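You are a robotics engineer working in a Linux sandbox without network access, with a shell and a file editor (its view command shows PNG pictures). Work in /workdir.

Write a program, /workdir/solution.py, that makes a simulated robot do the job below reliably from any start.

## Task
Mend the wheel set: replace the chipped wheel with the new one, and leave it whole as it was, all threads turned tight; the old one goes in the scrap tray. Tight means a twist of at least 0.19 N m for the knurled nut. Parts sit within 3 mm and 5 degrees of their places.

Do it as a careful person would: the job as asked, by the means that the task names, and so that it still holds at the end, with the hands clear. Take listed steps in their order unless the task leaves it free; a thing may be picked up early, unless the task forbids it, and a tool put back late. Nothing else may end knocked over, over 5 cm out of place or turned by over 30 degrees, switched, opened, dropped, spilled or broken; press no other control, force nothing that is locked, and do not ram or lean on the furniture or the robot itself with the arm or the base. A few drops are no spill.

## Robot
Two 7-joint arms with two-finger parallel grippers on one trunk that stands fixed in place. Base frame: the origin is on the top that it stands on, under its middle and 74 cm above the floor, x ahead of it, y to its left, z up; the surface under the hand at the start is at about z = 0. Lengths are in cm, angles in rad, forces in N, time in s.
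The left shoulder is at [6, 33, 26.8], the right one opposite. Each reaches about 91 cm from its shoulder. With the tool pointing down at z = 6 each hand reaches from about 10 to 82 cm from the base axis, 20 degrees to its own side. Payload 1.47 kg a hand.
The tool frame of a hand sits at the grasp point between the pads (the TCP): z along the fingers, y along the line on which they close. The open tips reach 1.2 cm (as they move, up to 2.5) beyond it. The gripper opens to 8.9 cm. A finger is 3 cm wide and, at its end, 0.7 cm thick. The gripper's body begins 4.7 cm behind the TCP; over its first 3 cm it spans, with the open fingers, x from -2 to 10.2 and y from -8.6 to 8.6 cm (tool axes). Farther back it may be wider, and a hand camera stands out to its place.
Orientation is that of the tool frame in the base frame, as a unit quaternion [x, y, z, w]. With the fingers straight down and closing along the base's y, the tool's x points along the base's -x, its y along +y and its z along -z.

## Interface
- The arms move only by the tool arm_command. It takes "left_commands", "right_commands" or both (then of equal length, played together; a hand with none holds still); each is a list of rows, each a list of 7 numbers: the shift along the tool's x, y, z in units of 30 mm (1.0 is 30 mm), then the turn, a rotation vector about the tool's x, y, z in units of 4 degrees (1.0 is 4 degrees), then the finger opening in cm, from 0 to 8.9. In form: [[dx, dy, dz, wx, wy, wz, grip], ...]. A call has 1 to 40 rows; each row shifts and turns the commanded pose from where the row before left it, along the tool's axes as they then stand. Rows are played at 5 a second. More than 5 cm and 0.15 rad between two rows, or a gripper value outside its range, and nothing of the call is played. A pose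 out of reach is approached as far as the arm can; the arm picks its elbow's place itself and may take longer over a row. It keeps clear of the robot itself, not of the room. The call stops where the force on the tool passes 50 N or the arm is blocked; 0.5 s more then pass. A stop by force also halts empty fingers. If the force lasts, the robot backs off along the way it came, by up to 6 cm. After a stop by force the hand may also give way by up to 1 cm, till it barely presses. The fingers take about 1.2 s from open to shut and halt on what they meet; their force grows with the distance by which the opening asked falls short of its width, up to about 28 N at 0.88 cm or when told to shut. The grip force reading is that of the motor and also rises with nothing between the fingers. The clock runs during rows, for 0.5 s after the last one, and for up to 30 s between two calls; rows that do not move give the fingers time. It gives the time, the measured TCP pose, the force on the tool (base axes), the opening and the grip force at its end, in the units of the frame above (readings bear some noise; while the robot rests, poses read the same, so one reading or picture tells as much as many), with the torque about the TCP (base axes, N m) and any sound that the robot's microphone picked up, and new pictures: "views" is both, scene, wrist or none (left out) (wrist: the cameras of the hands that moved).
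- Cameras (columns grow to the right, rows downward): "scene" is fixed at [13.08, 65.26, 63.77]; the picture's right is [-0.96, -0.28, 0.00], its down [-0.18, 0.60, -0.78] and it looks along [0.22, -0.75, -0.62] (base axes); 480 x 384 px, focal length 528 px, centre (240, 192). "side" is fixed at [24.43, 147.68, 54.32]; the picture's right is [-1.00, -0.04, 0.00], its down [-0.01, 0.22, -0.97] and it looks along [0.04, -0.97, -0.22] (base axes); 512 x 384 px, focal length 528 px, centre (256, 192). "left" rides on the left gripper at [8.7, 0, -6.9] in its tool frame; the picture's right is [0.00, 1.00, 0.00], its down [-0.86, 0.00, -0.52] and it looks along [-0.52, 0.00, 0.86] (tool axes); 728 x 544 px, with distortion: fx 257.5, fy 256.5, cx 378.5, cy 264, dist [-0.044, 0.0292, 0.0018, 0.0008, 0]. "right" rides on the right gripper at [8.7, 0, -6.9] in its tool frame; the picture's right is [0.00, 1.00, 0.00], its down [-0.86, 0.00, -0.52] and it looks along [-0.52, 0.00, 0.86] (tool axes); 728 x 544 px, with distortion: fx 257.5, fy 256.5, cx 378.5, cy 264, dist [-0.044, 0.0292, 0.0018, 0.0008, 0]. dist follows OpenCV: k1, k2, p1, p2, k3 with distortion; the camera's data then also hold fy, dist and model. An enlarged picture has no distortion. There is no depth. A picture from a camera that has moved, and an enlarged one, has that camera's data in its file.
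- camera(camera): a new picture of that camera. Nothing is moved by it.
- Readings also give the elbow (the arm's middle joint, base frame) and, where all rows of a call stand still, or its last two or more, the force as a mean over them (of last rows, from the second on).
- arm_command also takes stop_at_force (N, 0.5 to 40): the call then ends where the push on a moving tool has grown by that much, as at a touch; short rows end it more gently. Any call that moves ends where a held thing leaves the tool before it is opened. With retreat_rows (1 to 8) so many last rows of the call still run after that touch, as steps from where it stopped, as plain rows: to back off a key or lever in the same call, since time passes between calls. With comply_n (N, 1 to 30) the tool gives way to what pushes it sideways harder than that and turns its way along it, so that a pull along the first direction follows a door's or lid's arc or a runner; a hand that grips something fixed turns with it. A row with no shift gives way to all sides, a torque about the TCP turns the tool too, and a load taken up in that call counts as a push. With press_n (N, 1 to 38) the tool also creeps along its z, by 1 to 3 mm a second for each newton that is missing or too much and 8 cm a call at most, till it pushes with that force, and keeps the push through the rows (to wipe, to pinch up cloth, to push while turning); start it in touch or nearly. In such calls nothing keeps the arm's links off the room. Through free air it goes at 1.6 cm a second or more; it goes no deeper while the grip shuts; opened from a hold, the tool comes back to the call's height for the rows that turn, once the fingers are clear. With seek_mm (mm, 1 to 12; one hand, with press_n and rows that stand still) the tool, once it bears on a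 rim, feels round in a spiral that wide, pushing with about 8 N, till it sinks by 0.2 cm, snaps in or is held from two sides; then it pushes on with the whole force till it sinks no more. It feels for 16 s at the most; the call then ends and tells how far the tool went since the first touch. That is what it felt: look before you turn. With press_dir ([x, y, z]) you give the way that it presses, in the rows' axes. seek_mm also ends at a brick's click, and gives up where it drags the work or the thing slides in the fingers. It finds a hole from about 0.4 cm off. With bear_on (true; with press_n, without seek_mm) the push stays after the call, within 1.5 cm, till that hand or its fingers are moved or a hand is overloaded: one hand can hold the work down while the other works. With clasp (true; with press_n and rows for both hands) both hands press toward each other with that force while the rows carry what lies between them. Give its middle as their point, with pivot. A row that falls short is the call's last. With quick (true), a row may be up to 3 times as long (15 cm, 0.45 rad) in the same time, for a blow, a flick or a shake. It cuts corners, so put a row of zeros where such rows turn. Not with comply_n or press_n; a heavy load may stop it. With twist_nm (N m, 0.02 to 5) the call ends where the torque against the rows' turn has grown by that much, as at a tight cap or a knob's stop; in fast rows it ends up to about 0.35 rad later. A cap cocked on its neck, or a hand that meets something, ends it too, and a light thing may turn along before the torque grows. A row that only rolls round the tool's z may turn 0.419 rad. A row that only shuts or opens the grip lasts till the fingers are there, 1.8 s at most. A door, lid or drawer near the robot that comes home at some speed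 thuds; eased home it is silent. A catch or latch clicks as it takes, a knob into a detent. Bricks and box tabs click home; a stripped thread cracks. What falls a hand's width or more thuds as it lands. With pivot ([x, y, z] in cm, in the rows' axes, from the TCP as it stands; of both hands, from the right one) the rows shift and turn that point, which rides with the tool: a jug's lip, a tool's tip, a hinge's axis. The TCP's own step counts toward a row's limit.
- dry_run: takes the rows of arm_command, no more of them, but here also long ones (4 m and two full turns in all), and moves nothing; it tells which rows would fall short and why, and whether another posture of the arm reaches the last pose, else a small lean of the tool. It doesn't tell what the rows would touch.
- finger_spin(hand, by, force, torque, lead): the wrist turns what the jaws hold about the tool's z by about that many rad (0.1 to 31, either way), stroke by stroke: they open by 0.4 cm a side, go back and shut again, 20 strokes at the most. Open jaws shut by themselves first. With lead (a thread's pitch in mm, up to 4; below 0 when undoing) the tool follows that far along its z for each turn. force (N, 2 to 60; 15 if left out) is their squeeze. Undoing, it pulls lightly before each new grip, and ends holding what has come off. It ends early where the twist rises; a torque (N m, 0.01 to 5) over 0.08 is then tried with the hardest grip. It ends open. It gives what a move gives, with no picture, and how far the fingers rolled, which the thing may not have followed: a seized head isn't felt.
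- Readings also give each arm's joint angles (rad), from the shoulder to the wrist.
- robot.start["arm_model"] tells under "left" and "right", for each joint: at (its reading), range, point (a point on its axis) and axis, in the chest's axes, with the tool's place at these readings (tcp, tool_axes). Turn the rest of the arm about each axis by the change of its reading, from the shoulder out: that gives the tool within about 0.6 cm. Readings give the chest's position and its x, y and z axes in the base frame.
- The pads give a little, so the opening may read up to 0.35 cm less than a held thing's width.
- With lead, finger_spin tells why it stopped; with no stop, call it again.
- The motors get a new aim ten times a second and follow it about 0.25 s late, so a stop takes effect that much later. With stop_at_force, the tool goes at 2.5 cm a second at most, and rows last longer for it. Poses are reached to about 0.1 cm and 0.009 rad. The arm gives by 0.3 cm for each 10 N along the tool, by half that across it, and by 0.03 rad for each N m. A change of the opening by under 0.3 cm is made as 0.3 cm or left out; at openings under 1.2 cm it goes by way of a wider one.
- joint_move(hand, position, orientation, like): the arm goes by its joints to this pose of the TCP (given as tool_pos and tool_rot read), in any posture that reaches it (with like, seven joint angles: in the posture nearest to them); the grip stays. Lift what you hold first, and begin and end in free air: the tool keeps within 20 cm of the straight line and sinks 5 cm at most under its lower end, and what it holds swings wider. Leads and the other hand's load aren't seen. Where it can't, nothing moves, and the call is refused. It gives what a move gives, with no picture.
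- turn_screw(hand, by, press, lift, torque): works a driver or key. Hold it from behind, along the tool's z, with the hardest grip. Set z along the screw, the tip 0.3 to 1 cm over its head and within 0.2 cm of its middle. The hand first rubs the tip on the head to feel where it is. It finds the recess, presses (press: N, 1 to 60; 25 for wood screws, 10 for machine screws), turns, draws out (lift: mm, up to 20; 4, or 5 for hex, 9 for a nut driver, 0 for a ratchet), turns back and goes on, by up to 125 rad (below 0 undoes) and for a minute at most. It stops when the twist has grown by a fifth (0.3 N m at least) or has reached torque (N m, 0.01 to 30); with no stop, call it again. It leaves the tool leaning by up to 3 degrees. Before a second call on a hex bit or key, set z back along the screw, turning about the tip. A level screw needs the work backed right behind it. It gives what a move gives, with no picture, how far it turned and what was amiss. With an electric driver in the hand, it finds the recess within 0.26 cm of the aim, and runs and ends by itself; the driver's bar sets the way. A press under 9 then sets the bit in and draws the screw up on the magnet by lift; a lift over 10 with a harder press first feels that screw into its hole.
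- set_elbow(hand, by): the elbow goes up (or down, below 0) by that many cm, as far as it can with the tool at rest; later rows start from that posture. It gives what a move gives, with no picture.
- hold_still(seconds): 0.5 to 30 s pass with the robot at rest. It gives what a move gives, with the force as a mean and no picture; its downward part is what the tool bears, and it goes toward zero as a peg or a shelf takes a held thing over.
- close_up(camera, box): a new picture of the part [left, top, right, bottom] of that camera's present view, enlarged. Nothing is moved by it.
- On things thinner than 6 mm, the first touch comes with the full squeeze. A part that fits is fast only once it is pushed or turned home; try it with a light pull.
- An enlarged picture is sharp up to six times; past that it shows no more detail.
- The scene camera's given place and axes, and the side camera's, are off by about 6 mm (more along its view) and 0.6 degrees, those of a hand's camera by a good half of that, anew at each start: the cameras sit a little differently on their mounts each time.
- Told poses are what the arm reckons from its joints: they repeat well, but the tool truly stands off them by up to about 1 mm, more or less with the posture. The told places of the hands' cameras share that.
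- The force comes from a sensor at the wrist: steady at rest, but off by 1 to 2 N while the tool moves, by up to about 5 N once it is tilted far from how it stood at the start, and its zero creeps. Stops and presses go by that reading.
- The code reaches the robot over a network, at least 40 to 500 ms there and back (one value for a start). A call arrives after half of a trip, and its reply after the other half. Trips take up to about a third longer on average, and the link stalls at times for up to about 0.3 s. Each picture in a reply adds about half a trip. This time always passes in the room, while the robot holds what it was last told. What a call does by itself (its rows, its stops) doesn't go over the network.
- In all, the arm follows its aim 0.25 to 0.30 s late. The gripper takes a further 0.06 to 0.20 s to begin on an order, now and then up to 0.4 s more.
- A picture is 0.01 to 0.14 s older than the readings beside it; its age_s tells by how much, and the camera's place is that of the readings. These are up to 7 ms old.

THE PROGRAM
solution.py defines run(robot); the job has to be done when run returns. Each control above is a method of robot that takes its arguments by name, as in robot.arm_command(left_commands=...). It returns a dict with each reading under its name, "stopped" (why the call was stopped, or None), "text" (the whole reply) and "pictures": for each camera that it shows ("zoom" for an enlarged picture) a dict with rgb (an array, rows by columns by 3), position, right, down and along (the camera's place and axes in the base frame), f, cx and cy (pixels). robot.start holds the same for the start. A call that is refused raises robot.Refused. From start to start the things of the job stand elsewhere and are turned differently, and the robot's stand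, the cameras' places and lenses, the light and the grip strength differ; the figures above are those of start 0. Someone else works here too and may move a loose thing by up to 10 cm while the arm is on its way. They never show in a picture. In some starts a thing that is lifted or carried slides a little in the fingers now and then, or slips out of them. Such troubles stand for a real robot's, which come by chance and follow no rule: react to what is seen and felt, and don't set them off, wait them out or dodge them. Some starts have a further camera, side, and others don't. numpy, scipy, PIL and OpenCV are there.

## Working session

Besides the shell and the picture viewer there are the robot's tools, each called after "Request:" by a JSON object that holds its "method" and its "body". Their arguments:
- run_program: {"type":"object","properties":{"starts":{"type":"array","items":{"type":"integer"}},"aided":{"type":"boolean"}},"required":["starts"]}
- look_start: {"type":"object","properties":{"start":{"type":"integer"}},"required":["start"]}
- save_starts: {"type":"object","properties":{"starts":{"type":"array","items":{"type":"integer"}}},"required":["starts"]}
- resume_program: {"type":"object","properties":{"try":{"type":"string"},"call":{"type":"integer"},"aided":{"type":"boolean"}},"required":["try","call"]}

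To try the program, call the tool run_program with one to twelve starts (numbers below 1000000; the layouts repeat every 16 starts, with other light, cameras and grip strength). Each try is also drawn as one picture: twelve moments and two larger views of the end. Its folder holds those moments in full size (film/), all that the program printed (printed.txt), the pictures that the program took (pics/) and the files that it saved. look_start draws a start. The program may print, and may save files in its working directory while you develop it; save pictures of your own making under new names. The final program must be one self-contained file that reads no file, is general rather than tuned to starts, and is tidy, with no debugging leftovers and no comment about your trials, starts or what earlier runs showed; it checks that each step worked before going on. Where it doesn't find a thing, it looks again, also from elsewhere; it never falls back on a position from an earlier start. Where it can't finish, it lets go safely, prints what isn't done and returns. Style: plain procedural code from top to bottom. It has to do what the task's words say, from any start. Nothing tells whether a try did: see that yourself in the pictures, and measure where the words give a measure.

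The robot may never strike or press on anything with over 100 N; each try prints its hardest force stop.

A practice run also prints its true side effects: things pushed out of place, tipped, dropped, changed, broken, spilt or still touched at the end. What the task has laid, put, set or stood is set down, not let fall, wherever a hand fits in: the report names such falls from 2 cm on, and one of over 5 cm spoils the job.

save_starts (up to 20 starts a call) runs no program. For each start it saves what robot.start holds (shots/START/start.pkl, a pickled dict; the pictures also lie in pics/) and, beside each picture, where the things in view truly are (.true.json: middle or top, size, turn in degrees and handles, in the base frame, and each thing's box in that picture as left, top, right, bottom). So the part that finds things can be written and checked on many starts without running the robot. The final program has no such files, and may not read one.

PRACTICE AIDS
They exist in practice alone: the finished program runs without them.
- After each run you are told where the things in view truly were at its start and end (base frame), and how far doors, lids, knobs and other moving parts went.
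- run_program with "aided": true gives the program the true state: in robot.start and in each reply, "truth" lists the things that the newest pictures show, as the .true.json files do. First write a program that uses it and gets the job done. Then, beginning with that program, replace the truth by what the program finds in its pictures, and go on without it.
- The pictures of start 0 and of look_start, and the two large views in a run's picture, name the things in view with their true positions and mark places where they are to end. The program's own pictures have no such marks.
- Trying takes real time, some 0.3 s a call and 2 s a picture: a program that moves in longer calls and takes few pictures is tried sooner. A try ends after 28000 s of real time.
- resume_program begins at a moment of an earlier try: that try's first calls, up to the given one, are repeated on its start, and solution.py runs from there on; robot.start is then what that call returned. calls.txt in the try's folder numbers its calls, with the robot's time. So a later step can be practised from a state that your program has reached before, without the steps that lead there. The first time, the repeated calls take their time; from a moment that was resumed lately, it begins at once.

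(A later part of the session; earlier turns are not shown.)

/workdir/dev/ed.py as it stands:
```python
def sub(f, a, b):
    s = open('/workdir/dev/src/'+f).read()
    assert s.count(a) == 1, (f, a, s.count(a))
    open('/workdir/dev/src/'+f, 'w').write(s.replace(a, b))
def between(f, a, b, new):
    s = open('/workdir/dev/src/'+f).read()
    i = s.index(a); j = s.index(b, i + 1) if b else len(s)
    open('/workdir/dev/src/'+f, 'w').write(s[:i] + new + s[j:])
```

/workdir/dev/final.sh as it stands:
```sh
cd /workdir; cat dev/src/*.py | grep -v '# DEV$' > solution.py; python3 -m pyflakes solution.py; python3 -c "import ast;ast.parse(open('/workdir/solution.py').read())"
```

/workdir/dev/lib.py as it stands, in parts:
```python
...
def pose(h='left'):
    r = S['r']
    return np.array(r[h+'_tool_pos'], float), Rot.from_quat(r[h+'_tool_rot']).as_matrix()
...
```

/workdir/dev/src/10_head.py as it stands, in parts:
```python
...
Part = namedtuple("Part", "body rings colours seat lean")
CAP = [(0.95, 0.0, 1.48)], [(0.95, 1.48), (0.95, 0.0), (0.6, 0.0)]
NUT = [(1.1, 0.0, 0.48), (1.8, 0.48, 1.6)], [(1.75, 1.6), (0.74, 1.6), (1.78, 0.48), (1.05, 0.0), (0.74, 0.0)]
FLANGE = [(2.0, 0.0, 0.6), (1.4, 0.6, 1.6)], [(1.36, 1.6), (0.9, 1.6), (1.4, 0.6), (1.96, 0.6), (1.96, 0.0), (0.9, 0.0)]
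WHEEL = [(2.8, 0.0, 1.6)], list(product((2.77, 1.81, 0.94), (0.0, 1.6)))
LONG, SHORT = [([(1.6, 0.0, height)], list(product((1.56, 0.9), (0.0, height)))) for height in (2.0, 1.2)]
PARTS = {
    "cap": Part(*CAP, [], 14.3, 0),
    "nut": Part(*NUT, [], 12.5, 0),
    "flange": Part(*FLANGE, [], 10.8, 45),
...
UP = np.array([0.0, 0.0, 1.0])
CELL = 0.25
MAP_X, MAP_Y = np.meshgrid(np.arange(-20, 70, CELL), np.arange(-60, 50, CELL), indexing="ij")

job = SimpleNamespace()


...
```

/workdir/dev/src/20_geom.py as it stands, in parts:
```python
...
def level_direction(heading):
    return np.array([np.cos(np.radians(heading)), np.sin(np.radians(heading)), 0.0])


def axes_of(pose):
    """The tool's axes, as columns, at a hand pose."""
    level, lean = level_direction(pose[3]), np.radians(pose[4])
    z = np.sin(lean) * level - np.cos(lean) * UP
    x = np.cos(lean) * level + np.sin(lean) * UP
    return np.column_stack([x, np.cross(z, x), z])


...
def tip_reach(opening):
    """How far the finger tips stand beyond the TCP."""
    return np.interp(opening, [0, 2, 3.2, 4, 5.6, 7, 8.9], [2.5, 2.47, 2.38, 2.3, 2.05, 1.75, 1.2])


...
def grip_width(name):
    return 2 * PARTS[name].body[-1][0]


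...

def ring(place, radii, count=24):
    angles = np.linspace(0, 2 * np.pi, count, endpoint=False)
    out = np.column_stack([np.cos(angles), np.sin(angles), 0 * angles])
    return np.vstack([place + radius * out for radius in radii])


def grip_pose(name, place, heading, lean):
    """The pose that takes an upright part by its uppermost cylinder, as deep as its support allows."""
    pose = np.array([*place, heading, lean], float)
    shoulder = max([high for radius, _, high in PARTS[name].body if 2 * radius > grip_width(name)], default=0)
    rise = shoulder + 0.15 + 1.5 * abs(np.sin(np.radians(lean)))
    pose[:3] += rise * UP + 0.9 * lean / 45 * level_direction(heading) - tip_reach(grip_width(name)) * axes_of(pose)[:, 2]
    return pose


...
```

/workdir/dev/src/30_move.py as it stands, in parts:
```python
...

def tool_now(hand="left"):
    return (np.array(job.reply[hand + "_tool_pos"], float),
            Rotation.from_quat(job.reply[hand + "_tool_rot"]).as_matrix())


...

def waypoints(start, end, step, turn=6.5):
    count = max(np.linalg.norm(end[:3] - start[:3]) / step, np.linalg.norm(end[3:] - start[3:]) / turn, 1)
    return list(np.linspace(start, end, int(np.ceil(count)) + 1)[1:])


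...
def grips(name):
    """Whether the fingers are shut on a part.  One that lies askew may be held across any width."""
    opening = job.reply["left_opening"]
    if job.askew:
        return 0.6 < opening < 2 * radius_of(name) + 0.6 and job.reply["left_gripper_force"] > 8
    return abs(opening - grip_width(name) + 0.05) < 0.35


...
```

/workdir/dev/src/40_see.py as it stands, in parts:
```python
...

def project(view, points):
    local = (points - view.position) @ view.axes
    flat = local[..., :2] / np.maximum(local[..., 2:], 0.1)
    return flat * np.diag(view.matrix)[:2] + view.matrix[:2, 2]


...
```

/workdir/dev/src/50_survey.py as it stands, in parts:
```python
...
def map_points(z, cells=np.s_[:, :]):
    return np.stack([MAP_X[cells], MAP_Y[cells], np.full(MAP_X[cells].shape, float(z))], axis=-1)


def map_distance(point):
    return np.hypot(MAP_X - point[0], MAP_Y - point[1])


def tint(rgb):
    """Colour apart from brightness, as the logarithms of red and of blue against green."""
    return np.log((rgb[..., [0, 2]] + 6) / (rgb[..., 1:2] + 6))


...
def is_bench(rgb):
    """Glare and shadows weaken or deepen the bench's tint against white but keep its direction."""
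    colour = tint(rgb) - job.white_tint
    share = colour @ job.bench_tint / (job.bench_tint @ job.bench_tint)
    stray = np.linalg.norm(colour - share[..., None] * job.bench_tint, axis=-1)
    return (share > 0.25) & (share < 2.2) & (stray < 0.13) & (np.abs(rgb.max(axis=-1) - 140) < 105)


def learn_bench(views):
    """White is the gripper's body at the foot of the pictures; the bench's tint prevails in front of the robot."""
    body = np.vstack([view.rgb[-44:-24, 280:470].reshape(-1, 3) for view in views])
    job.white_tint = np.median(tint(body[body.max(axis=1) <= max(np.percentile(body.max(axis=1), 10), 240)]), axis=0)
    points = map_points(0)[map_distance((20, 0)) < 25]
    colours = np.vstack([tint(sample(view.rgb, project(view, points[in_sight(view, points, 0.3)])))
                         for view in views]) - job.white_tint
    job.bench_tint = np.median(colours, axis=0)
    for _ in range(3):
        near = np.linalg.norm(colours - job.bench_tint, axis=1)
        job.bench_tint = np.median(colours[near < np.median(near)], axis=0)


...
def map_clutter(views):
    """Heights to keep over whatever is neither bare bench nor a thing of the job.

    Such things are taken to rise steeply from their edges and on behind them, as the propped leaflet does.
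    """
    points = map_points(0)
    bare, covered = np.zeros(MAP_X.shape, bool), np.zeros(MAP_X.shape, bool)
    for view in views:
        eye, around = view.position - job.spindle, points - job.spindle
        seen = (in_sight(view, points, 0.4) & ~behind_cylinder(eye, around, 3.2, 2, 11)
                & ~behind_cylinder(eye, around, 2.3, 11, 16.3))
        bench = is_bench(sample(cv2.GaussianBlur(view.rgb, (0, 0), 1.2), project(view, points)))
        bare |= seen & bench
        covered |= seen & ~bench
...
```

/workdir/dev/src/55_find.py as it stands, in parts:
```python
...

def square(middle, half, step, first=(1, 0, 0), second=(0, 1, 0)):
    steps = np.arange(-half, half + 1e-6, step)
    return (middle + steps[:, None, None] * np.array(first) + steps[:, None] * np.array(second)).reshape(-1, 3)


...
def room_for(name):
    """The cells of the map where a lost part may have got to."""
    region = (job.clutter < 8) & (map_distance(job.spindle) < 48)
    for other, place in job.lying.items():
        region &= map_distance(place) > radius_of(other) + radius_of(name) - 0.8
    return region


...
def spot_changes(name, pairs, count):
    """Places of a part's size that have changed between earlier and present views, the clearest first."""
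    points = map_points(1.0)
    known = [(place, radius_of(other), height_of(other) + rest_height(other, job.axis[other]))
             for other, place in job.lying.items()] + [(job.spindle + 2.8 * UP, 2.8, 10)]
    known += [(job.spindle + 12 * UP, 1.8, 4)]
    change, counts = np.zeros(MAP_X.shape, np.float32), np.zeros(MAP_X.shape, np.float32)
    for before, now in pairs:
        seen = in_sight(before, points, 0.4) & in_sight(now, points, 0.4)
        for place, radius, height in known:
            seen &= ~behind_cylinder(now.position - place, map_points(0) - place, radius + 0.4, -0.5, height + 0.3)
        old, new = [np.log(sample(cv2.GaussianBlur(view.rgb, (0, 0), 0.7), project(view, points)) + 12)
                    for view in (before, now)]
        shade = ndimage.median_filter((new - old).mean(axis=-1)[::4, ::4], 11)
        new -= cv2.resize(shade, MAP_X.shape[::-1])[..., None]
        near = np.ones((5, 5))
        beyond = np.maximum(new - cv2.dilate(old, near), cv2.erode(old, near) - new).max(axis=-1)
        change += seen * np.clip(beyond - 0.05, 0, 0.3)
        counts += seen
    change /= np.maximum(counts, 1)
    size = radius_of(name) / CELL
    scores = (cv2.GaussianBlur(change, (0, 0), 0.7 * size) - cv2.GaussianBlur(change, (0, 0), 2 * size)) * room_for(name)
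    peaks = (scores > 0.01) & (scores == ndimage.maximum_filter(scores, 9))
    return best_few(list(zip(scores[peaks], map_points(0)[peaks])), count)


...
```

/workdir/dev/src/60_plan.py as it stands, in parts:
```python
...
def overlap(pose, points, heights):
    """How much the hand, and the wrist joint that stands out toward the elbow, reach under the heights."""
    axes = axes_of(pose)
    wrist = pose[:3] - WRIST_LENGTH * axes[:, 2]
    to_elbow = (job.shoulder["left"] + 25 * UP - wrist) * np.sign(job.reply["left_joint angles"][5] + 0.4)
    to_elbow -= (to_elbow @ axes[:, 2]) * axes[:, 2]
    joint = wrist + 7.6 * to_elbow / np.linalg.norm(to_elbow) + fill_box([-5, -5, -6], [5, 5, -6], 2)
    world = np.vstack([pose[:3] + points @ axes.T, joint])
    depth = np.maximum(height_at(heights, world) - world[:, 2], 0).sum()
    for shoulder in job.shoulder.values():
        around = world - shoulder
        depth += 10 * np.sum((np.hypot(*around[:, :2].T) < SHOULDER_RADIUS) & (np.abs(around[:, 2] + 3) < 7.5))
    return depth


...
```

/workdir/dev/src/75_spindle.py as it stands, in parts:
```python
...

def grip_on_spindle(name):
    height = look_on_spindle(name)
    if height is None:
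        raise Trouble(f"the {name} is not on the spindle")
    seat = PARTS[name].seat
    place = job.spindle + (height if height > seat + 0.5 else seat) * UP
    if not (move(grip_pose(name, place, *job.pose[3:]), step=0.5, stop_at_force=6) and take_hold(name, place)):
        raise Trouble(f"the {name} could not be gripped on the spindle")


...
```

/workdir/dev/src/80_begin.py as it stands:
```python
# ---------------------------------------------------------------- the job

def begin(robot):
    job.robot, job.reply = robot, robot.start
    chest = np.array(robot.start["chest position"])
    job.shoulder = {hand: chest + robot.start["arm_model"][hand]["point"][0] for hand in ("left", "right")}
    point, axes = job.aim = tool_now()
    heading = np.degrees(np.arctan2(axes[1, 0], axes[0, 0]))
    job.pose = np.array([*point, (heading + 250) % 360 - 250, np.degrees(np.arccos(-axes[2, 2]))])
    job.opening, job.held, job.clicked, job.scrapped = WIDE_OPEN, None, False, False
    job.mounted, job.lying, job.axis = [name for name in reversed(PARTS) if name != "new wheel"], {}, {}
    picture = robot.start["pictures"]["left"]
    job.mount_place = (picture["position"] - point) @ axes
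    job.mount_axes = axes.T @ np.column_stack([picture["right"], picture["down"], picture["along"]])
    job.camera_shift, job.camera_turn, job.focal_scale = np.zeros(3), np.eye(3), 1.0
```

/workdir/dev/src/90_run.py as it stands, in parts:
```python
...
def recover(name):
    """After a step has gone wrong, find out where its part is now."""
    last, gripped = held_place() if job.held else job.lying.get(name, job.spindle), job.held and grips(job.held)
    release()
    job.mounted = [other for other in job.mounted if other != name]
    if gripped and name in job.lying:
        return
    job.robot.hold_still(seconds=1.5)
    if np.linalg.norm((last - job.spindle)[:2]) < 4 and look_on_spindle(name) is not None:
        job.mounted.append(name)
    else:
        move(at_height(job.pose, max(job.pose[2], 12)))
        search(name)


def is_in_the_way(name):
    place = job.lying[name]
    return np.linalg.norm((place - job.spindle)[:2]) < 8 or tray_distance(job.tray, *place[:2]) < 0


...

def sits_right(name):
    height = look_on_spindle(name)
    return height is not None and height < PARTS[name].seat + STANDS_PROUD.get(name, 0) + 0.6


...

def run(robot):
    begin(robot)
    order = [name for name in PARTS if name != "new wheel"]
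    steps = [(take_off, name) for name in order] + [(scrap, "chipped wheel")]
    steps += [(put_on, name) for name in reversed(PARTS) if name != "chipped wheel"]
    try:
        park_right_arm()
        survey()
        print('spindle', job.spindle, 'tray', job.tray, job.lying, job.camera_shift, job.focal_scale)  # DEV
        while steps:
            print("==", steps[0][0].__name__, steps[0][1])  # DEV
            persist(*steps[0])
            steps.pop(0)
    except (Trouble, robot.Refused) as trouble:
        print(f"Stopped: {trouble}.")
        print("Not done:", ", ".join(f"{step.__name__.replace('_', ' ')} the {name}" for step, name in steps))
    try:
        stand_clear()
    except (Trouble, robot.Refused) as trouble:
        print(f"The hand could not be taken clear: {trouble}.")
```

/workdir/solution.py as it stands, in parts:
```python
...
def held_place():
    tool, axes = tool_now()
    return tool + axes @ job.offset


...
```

```bash
cd /workdir/dev; cat > e1.py <<'E'
from ed import *
between('10_head.py', 'CAP = [', 'WHEEL = [', '''CAP = [(0.95, 0.0, 1.48)], [(0.95, 1.48), (0.95, 0.0), (0.6, 0.0)]
NUT = ([(1.1, 0.0, 0.48), (1.8, 0.48, 1.6)],
       [(1.75, 1.6), (0.74, 1.6), (1.78, 0.48), (1.05, 0.0), (0.74, 0.0)])
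FLANGE = ([(2.0, 0.0, 0.6), (1.4, 0.6, 1.6)],
          [(1.36, 1.6), (0.9, 1.6), (1.4, 0.6), (1.96, 0.6), (1.96, 0.0), (0.9, 0.0)])
''')
sub('10_head.py', "PARTS = {\n", "PARTS = {    # from the top of the spindle down\n")
sub('10_head.py', "CELL = 0.25\n", "CELL = 0.25    # of the map of the bench\n")
sub('10_head.py', "job = SimpleNamespace()\n", '''# What is known as the work goes on.
#   hand:   reply (the newest readings), pose, aim (the commanded TCP and axes), opening
#   load:   held, offset (its place in the tool frame), level (the lean that makes it upright), askew, flipping
#   parts:  mounted (on the spindle), lying and axis (on the bench, by name), scrapped, clicked
#   bench:  spindle, tray, clutter and bare_clutter (maps of heights), first_views, bench_tint, white_tint
#   camera: mount_place and mount_axes (as told), camera_shift, camera_turn and focal_scale (their corrections)
job = SimpleNamespace()
''')
between('20_geom.py', "    shoulder = max([high", "    return pose", '''    ledge = max([high for radius, _, high in PARTS[name].body if 2 * radius > grip_width(name)], default=0)
    tip_height = ledge + 0.15 + 1.5 * abs(np.sin(np.radians(lean)))
    pose[:3] += tip_height * UP + 0.9 * lean / 45 * level_direction(heading)
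    pose[:3] -= tip_reach(grip_width(name)) * axes_of(pose)[:, 2]
''')
sub('20_geom.py', '''def ring(place, radii, count=24):
''', '''def ring(place, radii, count=24):
    """Points on level circles round a place."""
''')
sub('30_move.py', '''def tool_now(hand="left"):
''', '''def tool_now(hand="left"):
    """The measured TCP and tool axes."""
''')
sub('30_move.py', '''def waypoints(start, end, step, turn=6.5):
''', '''def waypoints(start, end, step, turn=6.5):
    """Poses after start up to end, at most so many cm and degrees apart."""
''')
sub('40_see.py', '''def project(view, points):
''', '''def project(view, points):
    """The pixels at which points show."""
''')
between('50_survey.py', "    return (share > 0.25)", "    points = map_points(0)[map_distance((20, 0))", '''    brightest = rgb.max(axis=-1)
    return (share > 0.25) & (share < 2.2) & (stray < 0.13) & (brightest > 35) & (brightest < 245)


def learn_bench(views):
    """White is the gripper's body at the foot of the pictures; the bench's tint prevails in front of the robot."""
    rows, columns = views[0].rgb.shape[:2]
    patch = np.s_[int(0.92 * rows):int(0.956 * rows), int(0.385 * columns):int(0.646 * columns)]
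    body = np.vstack([view.rgb[patch].reshape(-1, 3) for view in views])
    brightest = body.max(axis=1)
    job.white_tint = np.median(tint(body[brightest <= max(np.percentile(brightest, 10), 240)]), axis=0)
''')
sub('50_survey.py', '''    Such things are taken to rise steeply from their edges and on behind them, as the propped leaflet does.
''', '''    Such things are taken to rise steeply from their edges and on behind them, as the propped leaflet does.
    The robot's own trunk and the columns of its arms are added.
''')
sub('55_find.py', '''    scores = (cv2.GaussianBlur(change, (0, 0), 0.7 * size) - cv2.GaussianBlur(change, (0, 0), 2 * size)) * room_for(name)
''', '''    spot, surround = [cv2.GaussianBlur(change, (0, 0), blur * size) for blur in (0.7, 2)]
    scores = (spot - surround) * room_for(name)
''')
sub('55_find.py', '''def square(middle, half, step, first=(1, 0, 0), second=(0, 1, 0)):
''', '''def square(middle, half, step, first=(1, 0, 0), second=(0, 1, 0)):
    """A grid of points round a middle, along two directions."""
''')
sub('60_plan.py', '''    """How much the hand, and the wrist joint that stands out toward the elbow, reach under the heights."""
''', '''    """How much the hand and the wrist joint beside it reach under the heights or into a shoulder."""
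''')
sub('75_spindle.py', '''def grip_on_spindle(name):
''', '''def grip_on_spindle(name):
    """Come down over the spindle and shut the fingers on its uppermost part."""
''')
sub('80_begin.py', '''def begin(robot):
''', '''def begin(robot):
    """Set up the record of the job from the first readings."""
''')
sub('90_run.py', '''    last, gripped = held_place() if job.held else job.lying.get(name, job.spindle), job.held and grips(job.held)
''', '''    last = held_place() if job.held else job.lying.get(name, job.spindle)
    gripped = job.held and grips(job.held)
''')
sub('90_run.py', '''def is_in_the_way(name):
''', '''def is_in_the_way(name):
    """Whether a part lies at the foot of the spindle or in the tray."""
''')
sub('90_run.py', '''def sits_right(name):
''', '''def sits_right(name):
    """Whether a look shows the part down on its seat."""
''')
sub('90_run.py', '''def run(robot):
''', '''def run(robot):
    """Strip the spindle from the top, scrap the chipped wheel, and rebuild from the new wheel up."""
''')
E
python3 e1.py; cd ..; sh dev/final.sh 2>&1 | grep -v pyflakes;  awk 'length>119{print FNR": "length": "$0}' solution.py; sed -n 1,75p solution.py; python3 dev/t32.py 028_start122 021_start7 | grep -v ranked; sh dev/build.sh
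```

```text
"""Mend the wheel set: strip the spindle, scrap the chipped wheel, and rebuild with the new one.

The left arm does the work and sees through its own hand camera; the right arm waits aside.
Lengths are in cm.  A hand pose is [x, y, z, heading, lean]: the TCP, the compass direction in
degrees in which the fingers point, and their lean from straight down.  The place of a part is
the point half its height below its middle, which is the middle of its underside when it is upright.
"""
from collections import namedtuple
from itertools import product
from types import SimpleNamespace

import cv2
import numpy as np
from scipy import ndimage, optimize
from scipy.spatial.transform import Rotation

# body: stacked cylinders (radius, from, to); rings: edges that show as circles (radius, height);
# colours: (radius, RGB) on a face, to tell parts of one size apart;
# seat: height of the underside on the spindle; lean: how the hand takes it there.
Part = namedtuple("Part", "body rings colours seat lean")
CAP = [(0.95, 0.0, 1.48)], [(0.95, 1.48), (0.95, 0.0), (0.6, 0.0)]
NUT = ([(1.1, 0.0, 0.48), (1.8, 0.48, 1.6)],
       [(1.75, 1.6), (0.74, 1.6), (1.78, 0.48), (1.05, 0.0), (0.74, 0.0)])
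FLANGE = ([(2.0, 0.0, 0.6), (1.4, 0.6, 1.6)],
          [(1.36, 1.6), (0.9, 1.6), (1.4, 0.6), (1.96, 0.6), (1.96, 0.0), (0.9, 0.0)])
WHEEL = [(2.8, 0.0, 1.6)], list(product((2.77, 1.81, 0.94), (0.0, 1.6)))
LONG, SHORT = [([(1.6, 0.0, height)], list(product((1.56, 0.9), (0.0, height)))) for height in (2.0, 1.2)]
PARTS = {    # from the top of the spindle down
    "cap": Part(*CAP, [], 14.3, 0),
    "nut": Part(*NUT, [], 12.5, 0),
    "flange": Part(*FLANGE, [], 10.8, 45),
    "green wheel": Part(*WHEEL, [(2.1, (93, 135, 112)), (1.55, (196, 159, 55))], 9.2, 45),
    "long spacer": Part(*LONG, [(1.3, (170, 171, 173))], 7.2, 45),
    "white wheel": Part(*WHEEL, [(2.1, (195, 190, 180)), (1.55, (62, 87, 135))], 5.6, 45),
    "short spacer": Part(*SHORT, [(1.3, (183, 145, 55))], 4.4, 45),
    "chipped wheel": Part(*WHEEL, [(2.1, (165, 105, 112)), (1.55, (119, 109, 95))], 2.8, 45),
    "new wheel": Part(*WHEEL, [(2.1, (192, 115, 127)), (1.55, (190, 182, 163))], 2.8, 45),
}
ONE_WAY_UP = ("cap", "nut", "flange")
STANDS_PROUD = {"nut": 1.05, "cap": 0.15}    # over its seat, until it is turned or pressed home
SPINDLE_TOP, SPINDLE_RADIUS, PLATE_TOP = 15.4, 0.8, 1.2
THREAD_START, THREAD_RADIUS, THREAD_PITCH = 12.4, 0.6, 0.175
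TIGHT, WELL_TIGHT = 0.19, 0.32    # N m
TRAY_HALF, TRAY_RIM, TRAY_FLOOR = (6.5, 7.5), 2.8, 0.4
WIDE_OPEN, WRIST_LENGTH = 8.9, 24.7
COLUMN_RADIUS, SHOULDER_RADIUS = 5.6, 8.6    # to keep from the axis that an arm stands on: low down and higher up
LEAST_LEAN, MOST_LEAN = -20, 65    # with which the hand keeps off the bench
FLIP_LEANS = -35, 72    # for the flange, which will not stand on its rim and so is turned over in one go
LOOKOUTS = (    # hand poses high over the bench: the usual ones, then further ones for when those do not do
    [(28, 8, 33, -160, 30), (26, -4, 33, -20, 15), (21, -12, 33, -90, 30), (30, -22, 33, -130, 30)],
    [(36, -30, 33, -100, 30), (18, -10, 35, -140, 30), (33, -2, 36, -100, 20), (34, 16, 33, -60, 15)],
)

UP = np.array([0.0, 0.0, 1.0])
CELL = 0.25    # of the map of the bench
MAP_X, MAP_Y = np.meshgrid(np.arange(-20, 70, CELL), np.arange(-60, 50, CELL), indexing="ij")

# What is known as the work goes on.
#   hand:   reply (the newest readings), pose, aim (the commanded TCP and axes), opening
#   load:   held, offset (its place in the tool frame), level (the lean that makes it upright), askew, flipping
#   parts:  mounted (on the spindle), lying and axis (on the bench, by name), scrapped, clicked
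#   bench:  spindle, tray, clutter and bare_clutter (maps of heights), first_views, bench_tint, white_tint
#   camera: mount_place and mount_axes (as told), camera_shift, camera_turn and focal_scale (their corrections)
job = SimpleNamespace()


class Trouble(Exception):
    """A step did not work out."""


# ---------------------------------------------------------------- geometry

def level_direction(heading):
    return np.array([np.cos(np.radians(heading)), np.sin(np.radians(heading)), 0.0])

028_start122 [ 0.102 -0.072] [-0.183  0.16 ] [array([  2.05, -21.4 ,   0.  ])]
021_start7 [-0.017  0.033] [-0.11   0.122] [array([  8.55, -14.1 ,   0.  ])]
```

Request:
{"method": "run_program", "body": {"starts": [154,170,155,159,148,150,158,151,156,147,146,152]}}

```text
start 154: the program ran to its end; ended at 651 s after 375 calls; force stops 0; side effects: none; picture: runs/030_start154/film.png
truly, at the start (base frame, cm): new wheel middle [2.1, -21.3, 0.8], turned -54.0 degrees; short spacer middle [21.0, -10.0, 5.0], turned -90.0 degrees; white wheel middle [21.0, -10.0, 6.4], turned -90.0 degrees; long spacer middle [21.0, -10.0, 8.2], turned -90.0 degrees; green wheel middle [21.0, -10.0, 10.0], turned -90.0 degrees; clamping flange middle [21.0, -10.0, 11.6], turned -90.0 degrees; knurled nut middle [21.0, -10.0, 13.3], turned -90.0 degrees; thread cap middle [21.0, -10.0, 15.2], turned -90.0 degrees; chipped wheel middle [21.0, -10.0, 3.6], turned -90.0 degrees; scrap tray top [22.0, 10.0, 0.4], turned -90.0 degrees; leaflet middle [54.1, -3.1, 13.3], turned -110.0 degrees; scrap tray middle [22.0, 10.0, 1.4], turned -90.0 degrees
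truly, at the end (base frame, cm): new wheel middle [21.0, -10.0, 3.6], turned -141.0 degrees; short spacer middle [21.0, -10.0, 5.0], turned -91.0 degrees; white wheel middle [21.0, -10.0, 6.4], turned -110.0 degrees; long spacer middle [21.0, -10.0, 8.2], turned -90.0 degrees; green wheel middle [21.0, -10.0, 10.0], turned -110.0 degrees; clamping flange middle [21.0, -10.0, 11.6], turned -92.0 degrees; knurled nut middle [21.0, -10.0, 13.3], turned 37.0 degrees; thread cap middle [21.0, -10.0, 15.2], turned -89.0 degrees; chipped wheel middle [22.3, 10.0, 1.2], turned -134.0 degrees; scrap tray top [22.0, 10.0, 0.4], turned -90.0 degrees; scrap tray middle [22.0, 10.0, 1.4], turned -90.0 degrees; leaflet middle [54.1, -3.1, 13.3], turned -110.0 degrees
!! 336 screw_down_nut<put_on nut stopped in row 15 : the torque grew by the amount asked; the commanded pose is now the measured one

start 170: the program ran to its end; ended at 662 s after 409 calls; force stops 0; side effects: none; picture: runs/030_start170/film.png
truly, at the start (base frame, cm): new wheel middle [2.1, -21.3, 0.8], turned -54.0 degrees; short spacer middle [21.0, -10.0, 5.0], turned -90.0 degrees; white wheel middle [21.0, -10.0, 6.4], turned -90.0 degrees; long spacer middle [21.0, -10.0, 8.2], turned -90.0 degrees; green wheel middle [21.0, -10.0, 10.0], turned -90.0 degrees; clamping flange middle [21.0, -10.0, 11.6], turned -90.0 degrees; knurled nut middle [21.0, -10.0, 13.3], turned -90.0 degrees; thread cap middle [21.0, -10.0, 15.2], turned -90.0 degrees; chipped wheel middle [21.0, -10.0, 3.6], turned -90.0 degrees; scrap tray top [22.0, 10.0, 0.4], turned -90.0 degrees; dressing stick carton middle [53.0, -57.0, 3.0], turned -83.0 degrees; leaflet middle [54.1, -3.1, 13.3], turned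 -110.0 degrees
truly, at the end (base frame, cm): new wheel middle [21.0, -10.0, 3.6], turned -31.0 degrees; short spacer middle [21.0, -10.0, 5.0], turned -90.0 degrees; white wheel middle [21.0, -10.0, 6.4], turned -90.0 degrees; long spacer middle [21.0, -10.0, 8.2], turned -91.0 degrees; green wheel middle [21.0, -10.0, 10.0], turned -91.0 degrees; clamping flange middle [21.0, -10.0, 11.6], turned -91.0 degrees; knurled nut middle [21.0, -10.0, 13.3], turned 67.0 degrees; thread cap middle [21.0, -10.0, 15.2], turned -89.0 degrees; chipped wheel middle [22.0, 9.5, 1.2], turned -136.0 degrees; scrap tray top [22.0, 10.0, 0.4], turned -90.0 degrees; scrap tray middle [22.0, 10.0, 1.4], turned -90.0 degrees; leaflet middle [54.1, -3.1, 13.3], turned -110.0 degrees
!! 349 screw_down_nut<put_on nut stopped in row 15 : the torque grew by the amount asked; the commanded pose is now the measured one

start 155: the program ran to its end; ended at 785 s after 399 calls; force stops 0; side effects: none; picture: runs/030_start155/film.png
truly, at the start (base frame, cm): new wheel middle [22.1, -24.6, 0.8], turned 177.0 degrees; white wheel middle [21.0, -10.0, 6.4], turned -90.0 degrees; long spacer middle [21.0, -10.0, 8.2], turned -90.0 degrees; green wheel middle [21.0, -10.0, 10.0], turned -90.0 degrees; clamping flange middle [21.0, -10.0, 11.6], turned -90.0 degrees; knurled nut middle [21.0, -10.0, 13.3], turned -90.0 degrees; thread cap middle [21.0, -10.0, 15.2], turned -90.0 degrees; chipped wheel middle [21.0, -10.0, 3.6], turned -90.0 degrees; scrap tray top [22.0, 10.0, 0.4], turned -90.0 degrees; leaflet middle [44.2, 3.4, 13.3], turned -89.0 degrees; scrap tray middle [22.0, 10.0, 1.4], turned -90.0 degrees
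truly, at the end (base frame, cm): new wheel middle [21.0, -10.0, 3.6], turned 101.0 degrees; short spacer middle [21.0, -10.0, 5.0], turned -91.0 degrees; white wheel middle [21.0, -10.0, 6.4], turned -91.0 degrees; long spacer middle [21.0, -10.0, 8.2], turned -90.0 degrees; green wheel middle [21.0, -10.0, 10.0], turned -10.0 degrees; clamping flange middle [21.0, -10.0, 11.6], turned 90.0 degrees; knurled nut middle [21.0, -10.0, 13.3], turned 66.0 degrees; thread cap middle [21.0, -10.0, 15.2], turned -90.0 degrees; chipped wheel middle [22.1, 10.3, 1.2], turned -145.0 degrees; scrap tray top [22.0, 10.0, 0.4], turned -90.0 degrees; leaflet middle [44.2, 3.4, 13.3], turned -89.0 degrees; scrap tray middle [22.0, 10.0, 1.4], turned -90.0 degrees
!! 362 screw_down_nut<put_on nut stopped in row 15 : the torque grew by the amount asked; the commanded pose is now the measured one

start 159: the program ran to its end; ended at 718 s after 403 calls; force stops 0; side effects: none; picture: runs/030_start159/film.png
truly, at the start (base frame, cm): new wheel middle [28.5, -25.5, 0.8], turned 3.0 degrees; white wheel middle [21.0, -10.0, 6.4], turned -90.0 degrees; long spacer middle [21.0, -10.0, 8.2], turned -90.0 degrees; green wheel middle [21.0, -10.0, 10.0], turned -90.0 degrees; clamping flange middle [21.0, -10.0, 11.6], turned -90.0 degrees; knurled nut middle [21.0, -10.0, 13.3], turned -90.0 degrees; thread cap middle [21.0, -10.0, 15.2], turned -90.0 degrees; chipped wheel middle [21.0, -10.0, 3.6], turned -90.0 degrees; scrap tray top [22.0, 10.0, 0.4], turned -90.0 degrees; leaflet middle [58.3, -17.3, 13.3], turned -93.0 degrees; scrap tray middle [22.0, 10.0, 1.4], turned -90.0 degrees
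truly, at the end (base frame, cm): new wheel middle [21.0, -10.0, 3.6], turned 20.0 degrees; white wheel middle [21.0, -10.0, 6.4], turned -111.0 degrees; long spacer middle [21.0, -10.0, 8.2], turned -90.0 degrees; green wheel middle [21.0, -10.0, 10.0], turned -91.0 degrees; clamping flange middle [21.0, -10.0, 11.6], turned -91.0 degrees; knurled nut middle [21.0, -10.0, 13.3], turned 132.0 degrees; thread cap middle [21.0, -10.0, 15.2], turned -92.0 degrees; chipped wheel middle [22.1, 10.5, 1.2], turned -134.0 degrees; scrap tray top [22.0, 10.0, 0.4], turned -90.0 degrees; scrap tray middle [22.0, 10.0, 1.4], turned -90.0 degrees; leaflet middle [58.3, -17.3, 13.3], turned -93.0 degrees
!! 345 screw_down_nut<put_on nut stopped in row 15 : the torque grew by the amount asked; the commanded pose is now the measured one

start 148: the program ran to its end; ended at 876 s after 391 calls; force stops 0; side effects: none; picture: runs/030_start148/film.png
truly, at the start (base frame, cm): new wheel middle [23.7, -23.1, 0.8], turned 59.0 degrees; short spacer middle [21.0, -10.0, 5.0], turned -90.0 degrees; white wheel middle [21.0, -10.0, 6.4], turned -90.0 degrees; long spacer middle [21.0, -10.0, 8.2], turned -90.0 degrees; green wheel middle [21.0, -10.0, 10.0], turned -90.0 degrees; clamping flange middle [21.0, -10.0, 11.6], turned -90.0 degrees; knurled nut middle [21.0, -10.0, 13.3], turned -90.0 degrees; thread cap middle [21.0, -10.0, 15.2], turned -90.0 degrees; chipped wheel middle [21.0, -10.0, 3.6], turned -90.0 degrees; scrap tray top [22.0, 10.0, 0.4], turned -90.0 degrees; leaflet middle [54.5, -22.4, 13.3], turned -100.0 degrees; scrap tray middle [22.0, 10.0, 1.4], turned -90.0 degrees; dressing stick carton middle [53.0, -57.0, 3.0], turned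 -83.0 degrees
truly, at the end (base frame, cm): new wheel middle [21.0, -10.0, 3.6], turned -20.0 degrees; short spacer middle [21.0, -10.0, 5.0], turned -90.0 degrees; white wheel middle [21.0, -10.0, 6.4], turned -90.0 degrees; long spacer middle [21.0, -10.0, 8.2], turned -90.0 degrees; green wheel middle [21.0, -10.0, 10.0], turned -90.0 degrees; clamping flange middle [21.0, -10.0, 11.6], turned -91.0 degrees; knurled nut middle [21.0, -10.0, 13.3], turned 68.0 degrees; thread cap middle [21.0, -10.0, 15.2], turned -89.0 degrees; chipped wheel middle [22.0, 10.2, 1.2], turned -134.0 degrees; scrap tray top [22.0, 10.0, 0.4], turned -90.0 degrees; scrap tray middle [22.0, 10.0, 1.4], turned -90.0 degrees; leaflet middle [54.5, -22.4, 13.3], turned -100.0 degrees
!! 339 screw_down_nut<put_on nut stopped in row 15 : the torque grew by the amount asked; the commanded pose is now the measured one

start 150: the program ran to its end; ended at 699 s after 368 calls; force stops 0; side effects: none; picture: runs/030_start150/film.png
truly, at the start (base frame, cm): new wheel middle [27.3, -22.7, 0.8], turned -70.0 degrees; short spacer middle [21.0, -10.0, 5.0], turned -90.0 degrees; white wheel middle [21.0, -10.0, 6.4], turned -90.0 degrees; long spacer middle [21.0, -10.0, 8.2], turned -90.0 degrees; green wheel middle [21.0, -10.0, 10.0], turned -90.0 degrees; clamping flange middle [21.0, -10.0, 11.6], turned -90.0 degrees; knurled nut middle [21.0, -10.0, 13.3], turned -90.0 degrees; thread cap middle [21.0, -10.0, 15.2], turned -90.0 degrees; chipped wheel middle [21.0, -10.0, 3.6], turned -90.0 degrees; scrap tray top [22.0, 10.0, 0.4], turned -90.0 degrees; leaflet middle [61.0, -1.0, 13.3], turned -92.0 degrees; scrap tray middle [22.0, 10.0, 1.4],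 turned -90.0 degrees
truly, at the end (base frame, cm): new wheel middle [21.0, -10.0, 3.6], turned -51.0 degrees; short spacer middle [21.0, -10.0, 5.0], turned -80.0 degrees; white wheel middle [21.0, -10.0, 6.4], turned -90.0 degrees; long spacer middle [21.0, -10.0, 8.2], turned -90.0 degrees; green wheel middle [21.0, -10.0, 10.0], turned -91.0 degrees; clamping flange middle [21.0, -10.0, 11.6], turned -90.0 degrees; knurled nut middle [21.0, -10.0, 13.3], turned 69.0 degrees; thread cap middle [21.0, -10.0, 15.2], turned -89.0 degrees; chipped wheel middle [22.0, 9.8, 1.2], turned -135.0 degrees; scrap tray top [22.0, 10.0, 0.4], turned -90.0 degrees; scrap tray middle [22.0, 10.0, 1.4], turned -90.0 degrees
!! 323 screw_down_nut<put_on nut stopped in row 15 : the torque grew by the amount asked; the commanded pose is now the measured one

start 158: the program ran to its end; ended at 736 s after 409 calls; force stops 0; side effects: none; picture: runs/030_start158/film.png
truly, at the start (base frame, cm): new wheel middle [26.9, -35.3, 0.8], turned 84.0 degrees; short spacer middle [21.0, -15.0, 5.0], turned -90.0 degrees; white wheel middle [21.0, -15.0, 6.4], turned -90.0 degrees; long spacer middle [21.0, -15.0, 8.2], turned -90.0 degrees; green wheel middle [21.0, -15.0, 10.0], turned -90.0 degrees; clamping flange middle [21.0, -15.0, 11.6], turned -90.0 degrees; knurled nut middle [21.0, -15.0, 13.3], turned -90.0 degrees; thread cap middle [21.0, -15.0, 15.2], turned -90.0 degrees; chipped wheel middle [21.0, -15.0, 3.6], turned -90.0 degrees; scrap tray top [22.0, 5.0, 0.4], turned -90.0 degrees; leaflet middle [53.9, -19.1, 13.3], turned -107.0 degrees; scrap tray middle [22.0, 5.0, 1.4], turned -90.0 degrees
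truly, at the end (base frame, cm): new wheel middle [21.0, -15.0, 3.6], turned 105.0 degrees; short spacer middle [21.0, -15.0, 5.0], turned -90.0 degrees; white wheel middle [21.0, -15.0, 6.4], turned -90.0 degrees; long spacer middle [21.0, -15.0, 8.2], turned -91.0 degrees; green wheel middle [21.0, -15.0, 10.0], turned -90.0 degrees; clamping flange middle [21.0, -15.0, 11.6], turned -91.0 degrees; knurled nut middle [21.0, -15.0, 13.3], turned 66.0 degrees; thread cap middle [21.0, -15.0, 15.2], turned -90.0 degrees; chipped wheel middle [22.0, 4.8, 1.2], turned -138.0 degrees; scrap tray top [22.0, 5.0, 0.4], turned -90.0 degrees; scrap tray middle [22.0, 5.0, 1.4], turned -90.0 degrees; leaflet middle [53.9, -19.1, 13.3], turned -107.0 degrees
!! 344 screw_down_nut<put_on nut stopped in row 15 : the torque grew by the amount asked; the commanded pose is now the measured one

start 151: the program ran to its end; ended at 754 s after 460 calls; force stops 0; side effects: none; picture: runs/030_start151/film.png
truly, at the start (base frame, cm): new wheel middle [8.9, -14.0, 0.8], turned 57.0 degrees; white wheel middle [21.0, -10.0, 6.4], turned -90.0 degrees; long spacer middle [21.0, -10.0, 8.2], turned -90.0 degrees; green wheel middle [21.0, -10.0, 10.0], turned -90.0 degrees; clamping flange middle [21.0, -10.0, 11.6], turned -90.0 degrees; knurled nut middle [21.0, -10.0, 13.3], turned -90.0 degrees; thread cap middle [21.0, -10.0, 15.2], turned -90.0 degrees; chipped wheel middle [21.0, -10.0, 3.6], turned -90.0 degrees; scrap tray top [22.0, 10.0, 0.4], turned -90.0 degrees; leaflet middle [45.2, 1.5, 13.3], turned -90.0 degrees
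truly, at the end (base frame, cm): new wheel middle [21.0, -10.0, 3.6], turned 153.0 degrees; short spacer middle [21.0, -10.0, 5.0], turned -78.0 degrees; white wheel middle [21.0, -10.0, 6.4], turned -98.0 degrees; long spacer middle [21.0, -10.0, 8.2], turned -91.0 degrees; green wheel middle [21.0, -10.0, 10.0], turned -91.0 degrees; clamping flange middle [21.0, -10.0, 11.6], turned -91.0 degrees; knurled nut middle [21.0, -10.0, 13.3], turned 98.0 degrees; thread cap middle [21.0, -10.0, 15.2], turned -87.0 degrees; chipped wheel middle [22.3, 9.8, 1.2], turned 5.0 degrees; scrap tray top [22.0, 10.0, 0.4], turned -90.0 degrees; leaflet middle [45.2, 1.5, 13.3], turned -90.0 degrees; scrap tray middle [22.0, 10.0, 1.4], turned -90.0 degrees
!! 236 follow<travel<spindle_heading white wheel stopped in row 4 : the held thing left the tool; the commanded pose is now the measured one
!! 362 screw_down_nut<put_on nut stopped in row 15 : the torque grew by the amount asked; the commanded pose is now the measured one

start 156: the program ran to its end; ended at 734 s after 396 calls; force stops 0; side effects: none; picture: runs/030_start156/film.png
truly, at the start (base frame, cm): new wheel middle [8.0, -17.0, 0.8], turned 49.0 degrees; white wheel middle [21.0, -10.0, 6.4], turned -90.0 degrees; long spacer middle [21.0, -10.0, 8.2], turned -90.0 degrees; green wheel middle [21.0, -10.0, 10.0], turned -90.0 degrees; clamping flange middle [21.0, -10.0, 11.6], turned -90.0 degrees; knurled nut middle [21.0, -10.0, 13.3], turned -90.0 degrees; thread cap middle [21.0, -10.0, 15.2], turned -90.0 degrees; chipped wheel middle [21.0, -10.0, 3.6], turned -90.0 degrees; scrap tray top [22.0, 10.0, 0.4], turned -90.0 degrees; leaflet middle [53.7, -18.9, 13.3], turned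 -92.0 degrees; dressing stick carton middle [53.0, -57.0, 3.0], turned -83.0 degrees; scrap tray middle [22.0, 10.0, 1.4], turned -90.0 degrees
truly, at the end (base frame, cm): new wheel middle [21.0, -10.0, 3.6], turned 66.0 degrees; white wheel middle [21.0, -10.0, 6.4], turned -90.0 degrees; long spacer middle [21.0, -10.0, 8.2], turned -110.0 degrees; green wheel middle [21.0, -10.0, 10.0], turned -90.0 degrees; clamping flange middle [21.0, -10.0, 11.6], turned -91.0 degrees; knurled nut middle [21.0, -10.0, 13.3], turned 67.0 degrees; thread cap middle [21.0, -10.0, 15.2], turned -150.0 degrees; chipped wheel middle [21.8, 9.9, 1.2], turned -135.0 degrees; scrap tray top [22.0, 10.0, 0.4], turned -90.0 degrees; scrap tray middle [22.0, 10.0, 1.4], turned -90.0 degrees; leaflet middle [53.7, -18.9, 13.3], turned -92.0 degrees
!! 338 screw_down_nut<put_on nut stopped in row 15 : the torque grew by the amount asked; the commanded pose is now the measured one

start 147: the program ran to its end; ended at 706 s after 394 calls; force stops 0; side effects: none; picture: runs/030_start147/film.png
truly, at the start (base frame, cm): new wheel middle [12.9, -23.2, 0.8], turned -68.0 degrees; white wheel middle [21.0, -10.0, 6.4], turned -90.0 degrees; long spacer middle [21.0, -10.0, 8.2], turned -90.0 degrees; green wheel middle [21.0, -10.0, 10.0], turned -90.0 degrees; clamping flange middle [21.0, -10.0, 11.6], turned -90.0 degrees; knurled nut middle [21.0, -10.0, 13.3], turned -90.0 degrees; thread cap middle [21.0, -10.0, 15.2], turned -90.0 degrees; chipped wheel middle [21.0, -10.0, 3.6], turned -90.0 degrees; scrap tray top [22.0, 10.0, 0.4], turned -90.0 degrees; leaflet middle [48.2, -7.5, 13.3], turned -79.0 degrees; scrap tray middle [22.0, 10.0, 1.4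], turned -90.0 degrees; dressing stick carton middle [53.0, -57.0, 3.0], turned -83.0 degrees
truly, at the end (base frame, cm): new wheel middle [21.0, -10.0, 3.6], turned -16.0 degrees; short spacer middle [21.0, -10.0, 5.0], turned -91.0 degrees; white wheel middle [21.0, -10.0, 6.4], turned -110.0 degrees; long spacer middle [21.0, -10.0, 8.2], turned -90.0 degrees; green wheel middle [21.0, -10.0, 10.0], turned -90.0 degrees; clamping flange middle [21.0, -10.0, 11.6], turned -92.0 degrees; knurled nut middle [21.0, -10.0, 13.3], turned 69.0 degrees; thread cap middle [21.0, -10.0, 15.2], turned -89.0 degrees; chipped wheel middle [22.0, 9.9, 1.2], turned -135.0 degrees; scrap tray top [22.0, 10.0, 0.4], turned -90.0 degrees; leaflet middle [48.2, -7.5, 13.3], turned -79.0 degrees; scrap tray middle [22.0, 10.0, 1.4], turned -90.0 degrees
!! 343 screw_down_nut<put_on nut stopped in row 15 : the torque grew by the amount asked; the commanded pose is now the measured one

start 146: the program ran to its end; ended at 741 s after 408 calls; force stops 0; side effects: none; picture: runs/030_start146/film.png
truly, at the start (base frame, cm): new wheel middle [15.1, -18.8, 0.8], turned 159.0 degrees; white wheel middle [21.0, -10.0, 6.4], turned -90.0 degrees; long spacer middle [21.0, -10.0, 8.2], turned -90.0 degrees; green wheel middle [21.0, -10.0, 10.0], turned -90.0 degrees; clamping flange middle [21.0, -10.0, 11.6], turned -90.0 degrees; knurled nut middle [21.0, -10.0, 13.3], turned -90.0 degrees; thread cap middle [21.0, -10.0, 15.2], turned -90.0 degrees; chipped wheel middle [21.0, -10.0, 3.6], turned -90.0 degrees; scrap tray top [22.0, 10.0, 0.4], turned -90.0 degrees; leaflet middle [51.3, -13.8, 13.3], turned -82.0 degrees; scrap tray middle [22.0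, 10.0, 1.4], turned -90.0 degrees
truly, at the end (base frame, cm): new wheel middle [21.0, -10.0, 3.6], turned -101.0 degrees; short spacer middle [21.0, -10.0, 5.0], turned -90.0 degrees; white wheel middle [21.0, -10.0, 6.4], turned -64.0 degrees; long spacer middle [21.0, -10.0, 8.2], turned -91.0 degrees; green wheel middle [21.0, -10.0, 10.0], turned -91.0 degrees; clamping flange middle [21.0, -10.0, 11.6], turned -91.0 degrees; knurled nut middle [21.0, -10.0, 13.3], turned 67.0 degrees; thread cap middle [21.0, -10.0, 15.2], turned -90.0 degrees; chipped wheel middle [21.8, 9.7, 1.2], turned -135.0 degrees; scrap tray top [22.0, 10.0, 0.4], turned -90.0 degrees; scrap tray middle [22.0, 10.0, 1.4], turned -90.0 degrees; leaflet middle [51.3, -13.8, 13.3], turned -82.0 degrees
!! 368 screw_down_nut<put_on nut stopped in row 15 : the torque grew by the amount asked; the commanded pose is now the measured one

start 152: the program ran to its end; ended at 758 s after 455 calls; force stops 0; side effects: none; picture: runs/030_start152/film.png
truly, at the start (base frame, cm): new wheel middle [24.8, -9.9, 0.8], turned 106.0 degrees; short spacer middle [16.0, -15.0, 5.0], turned -90.0 degrees; white wheel middle [16.0, -15.0, 6.4], turned -90.0 degrees; long spacer middle [16.0, -15.0, 8.2], turned -90.0 degrees; green wheel middle [16.0, -15.0, 10.0], turned -90.0 degrees; clamping flange middle [16.0, -15.0, 11.6], turned -90.0 degrees; knurled nut middle [16.0, -15.0, 13.3], turned -90.0 degrees; thread cap middle [16.0, -15.0, 15.2], turned -90.0 degrees; chipped wheel middle [16.0, -15.0, 3.6], turned -90.0 degrees; scrap tray top [17.0, 5.0, 0.4], turned -90.0 degrees; leaflet middle [45.2, -9.3, 13.3], turned -101.0 degrees; dressing stick carton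 middle [48.0, -62.0, 3.0], turned -83.0 degrees; scrap tray middle [17.0, 5.0, 1.4], turned -90.0 degrees
truly, at the end (base frame, cm): new wheel middle [16.0, -15.0, 3.6], turned 114.0 degrees; short spacer middle [16.0, -15.0, 5.0], turned -101.0 degrees; white wheel middle [16.0, -15.0, 6.4], turned -90.0 degrees; long spacer middle [16.0, -15.0, 8.2], turned -90.0 degrees; green wheel middle [16.0, -15.0, 10.0], turned -88.0 degrees; clamping flange middle [16.0, -15.0, 11.6], turned -89.0 degrees; knurled nut middle [16.0, -15.0, 13.3], turned 161.0 degrees; thread cap middle [16.0, -15.0, 15.2], turned -41.0 degrees; chipped wheel middle [17.0, 4.8, 1.2], turned -120.0 degrees; scrap tray top [17.0, 5.0, 0.4], turned -90.0 degrees; scrap tray middle [17.0, 5.0, 1.4], turned -90.0 degrees; leaflet middle [45.2, -9.3, 13.3], turned -101.0 degrees
!! 385 screw_down_nut<put_on nut stopped in row 15 : the torque grew by the amount asked; the commanded pose is now the measured one
```

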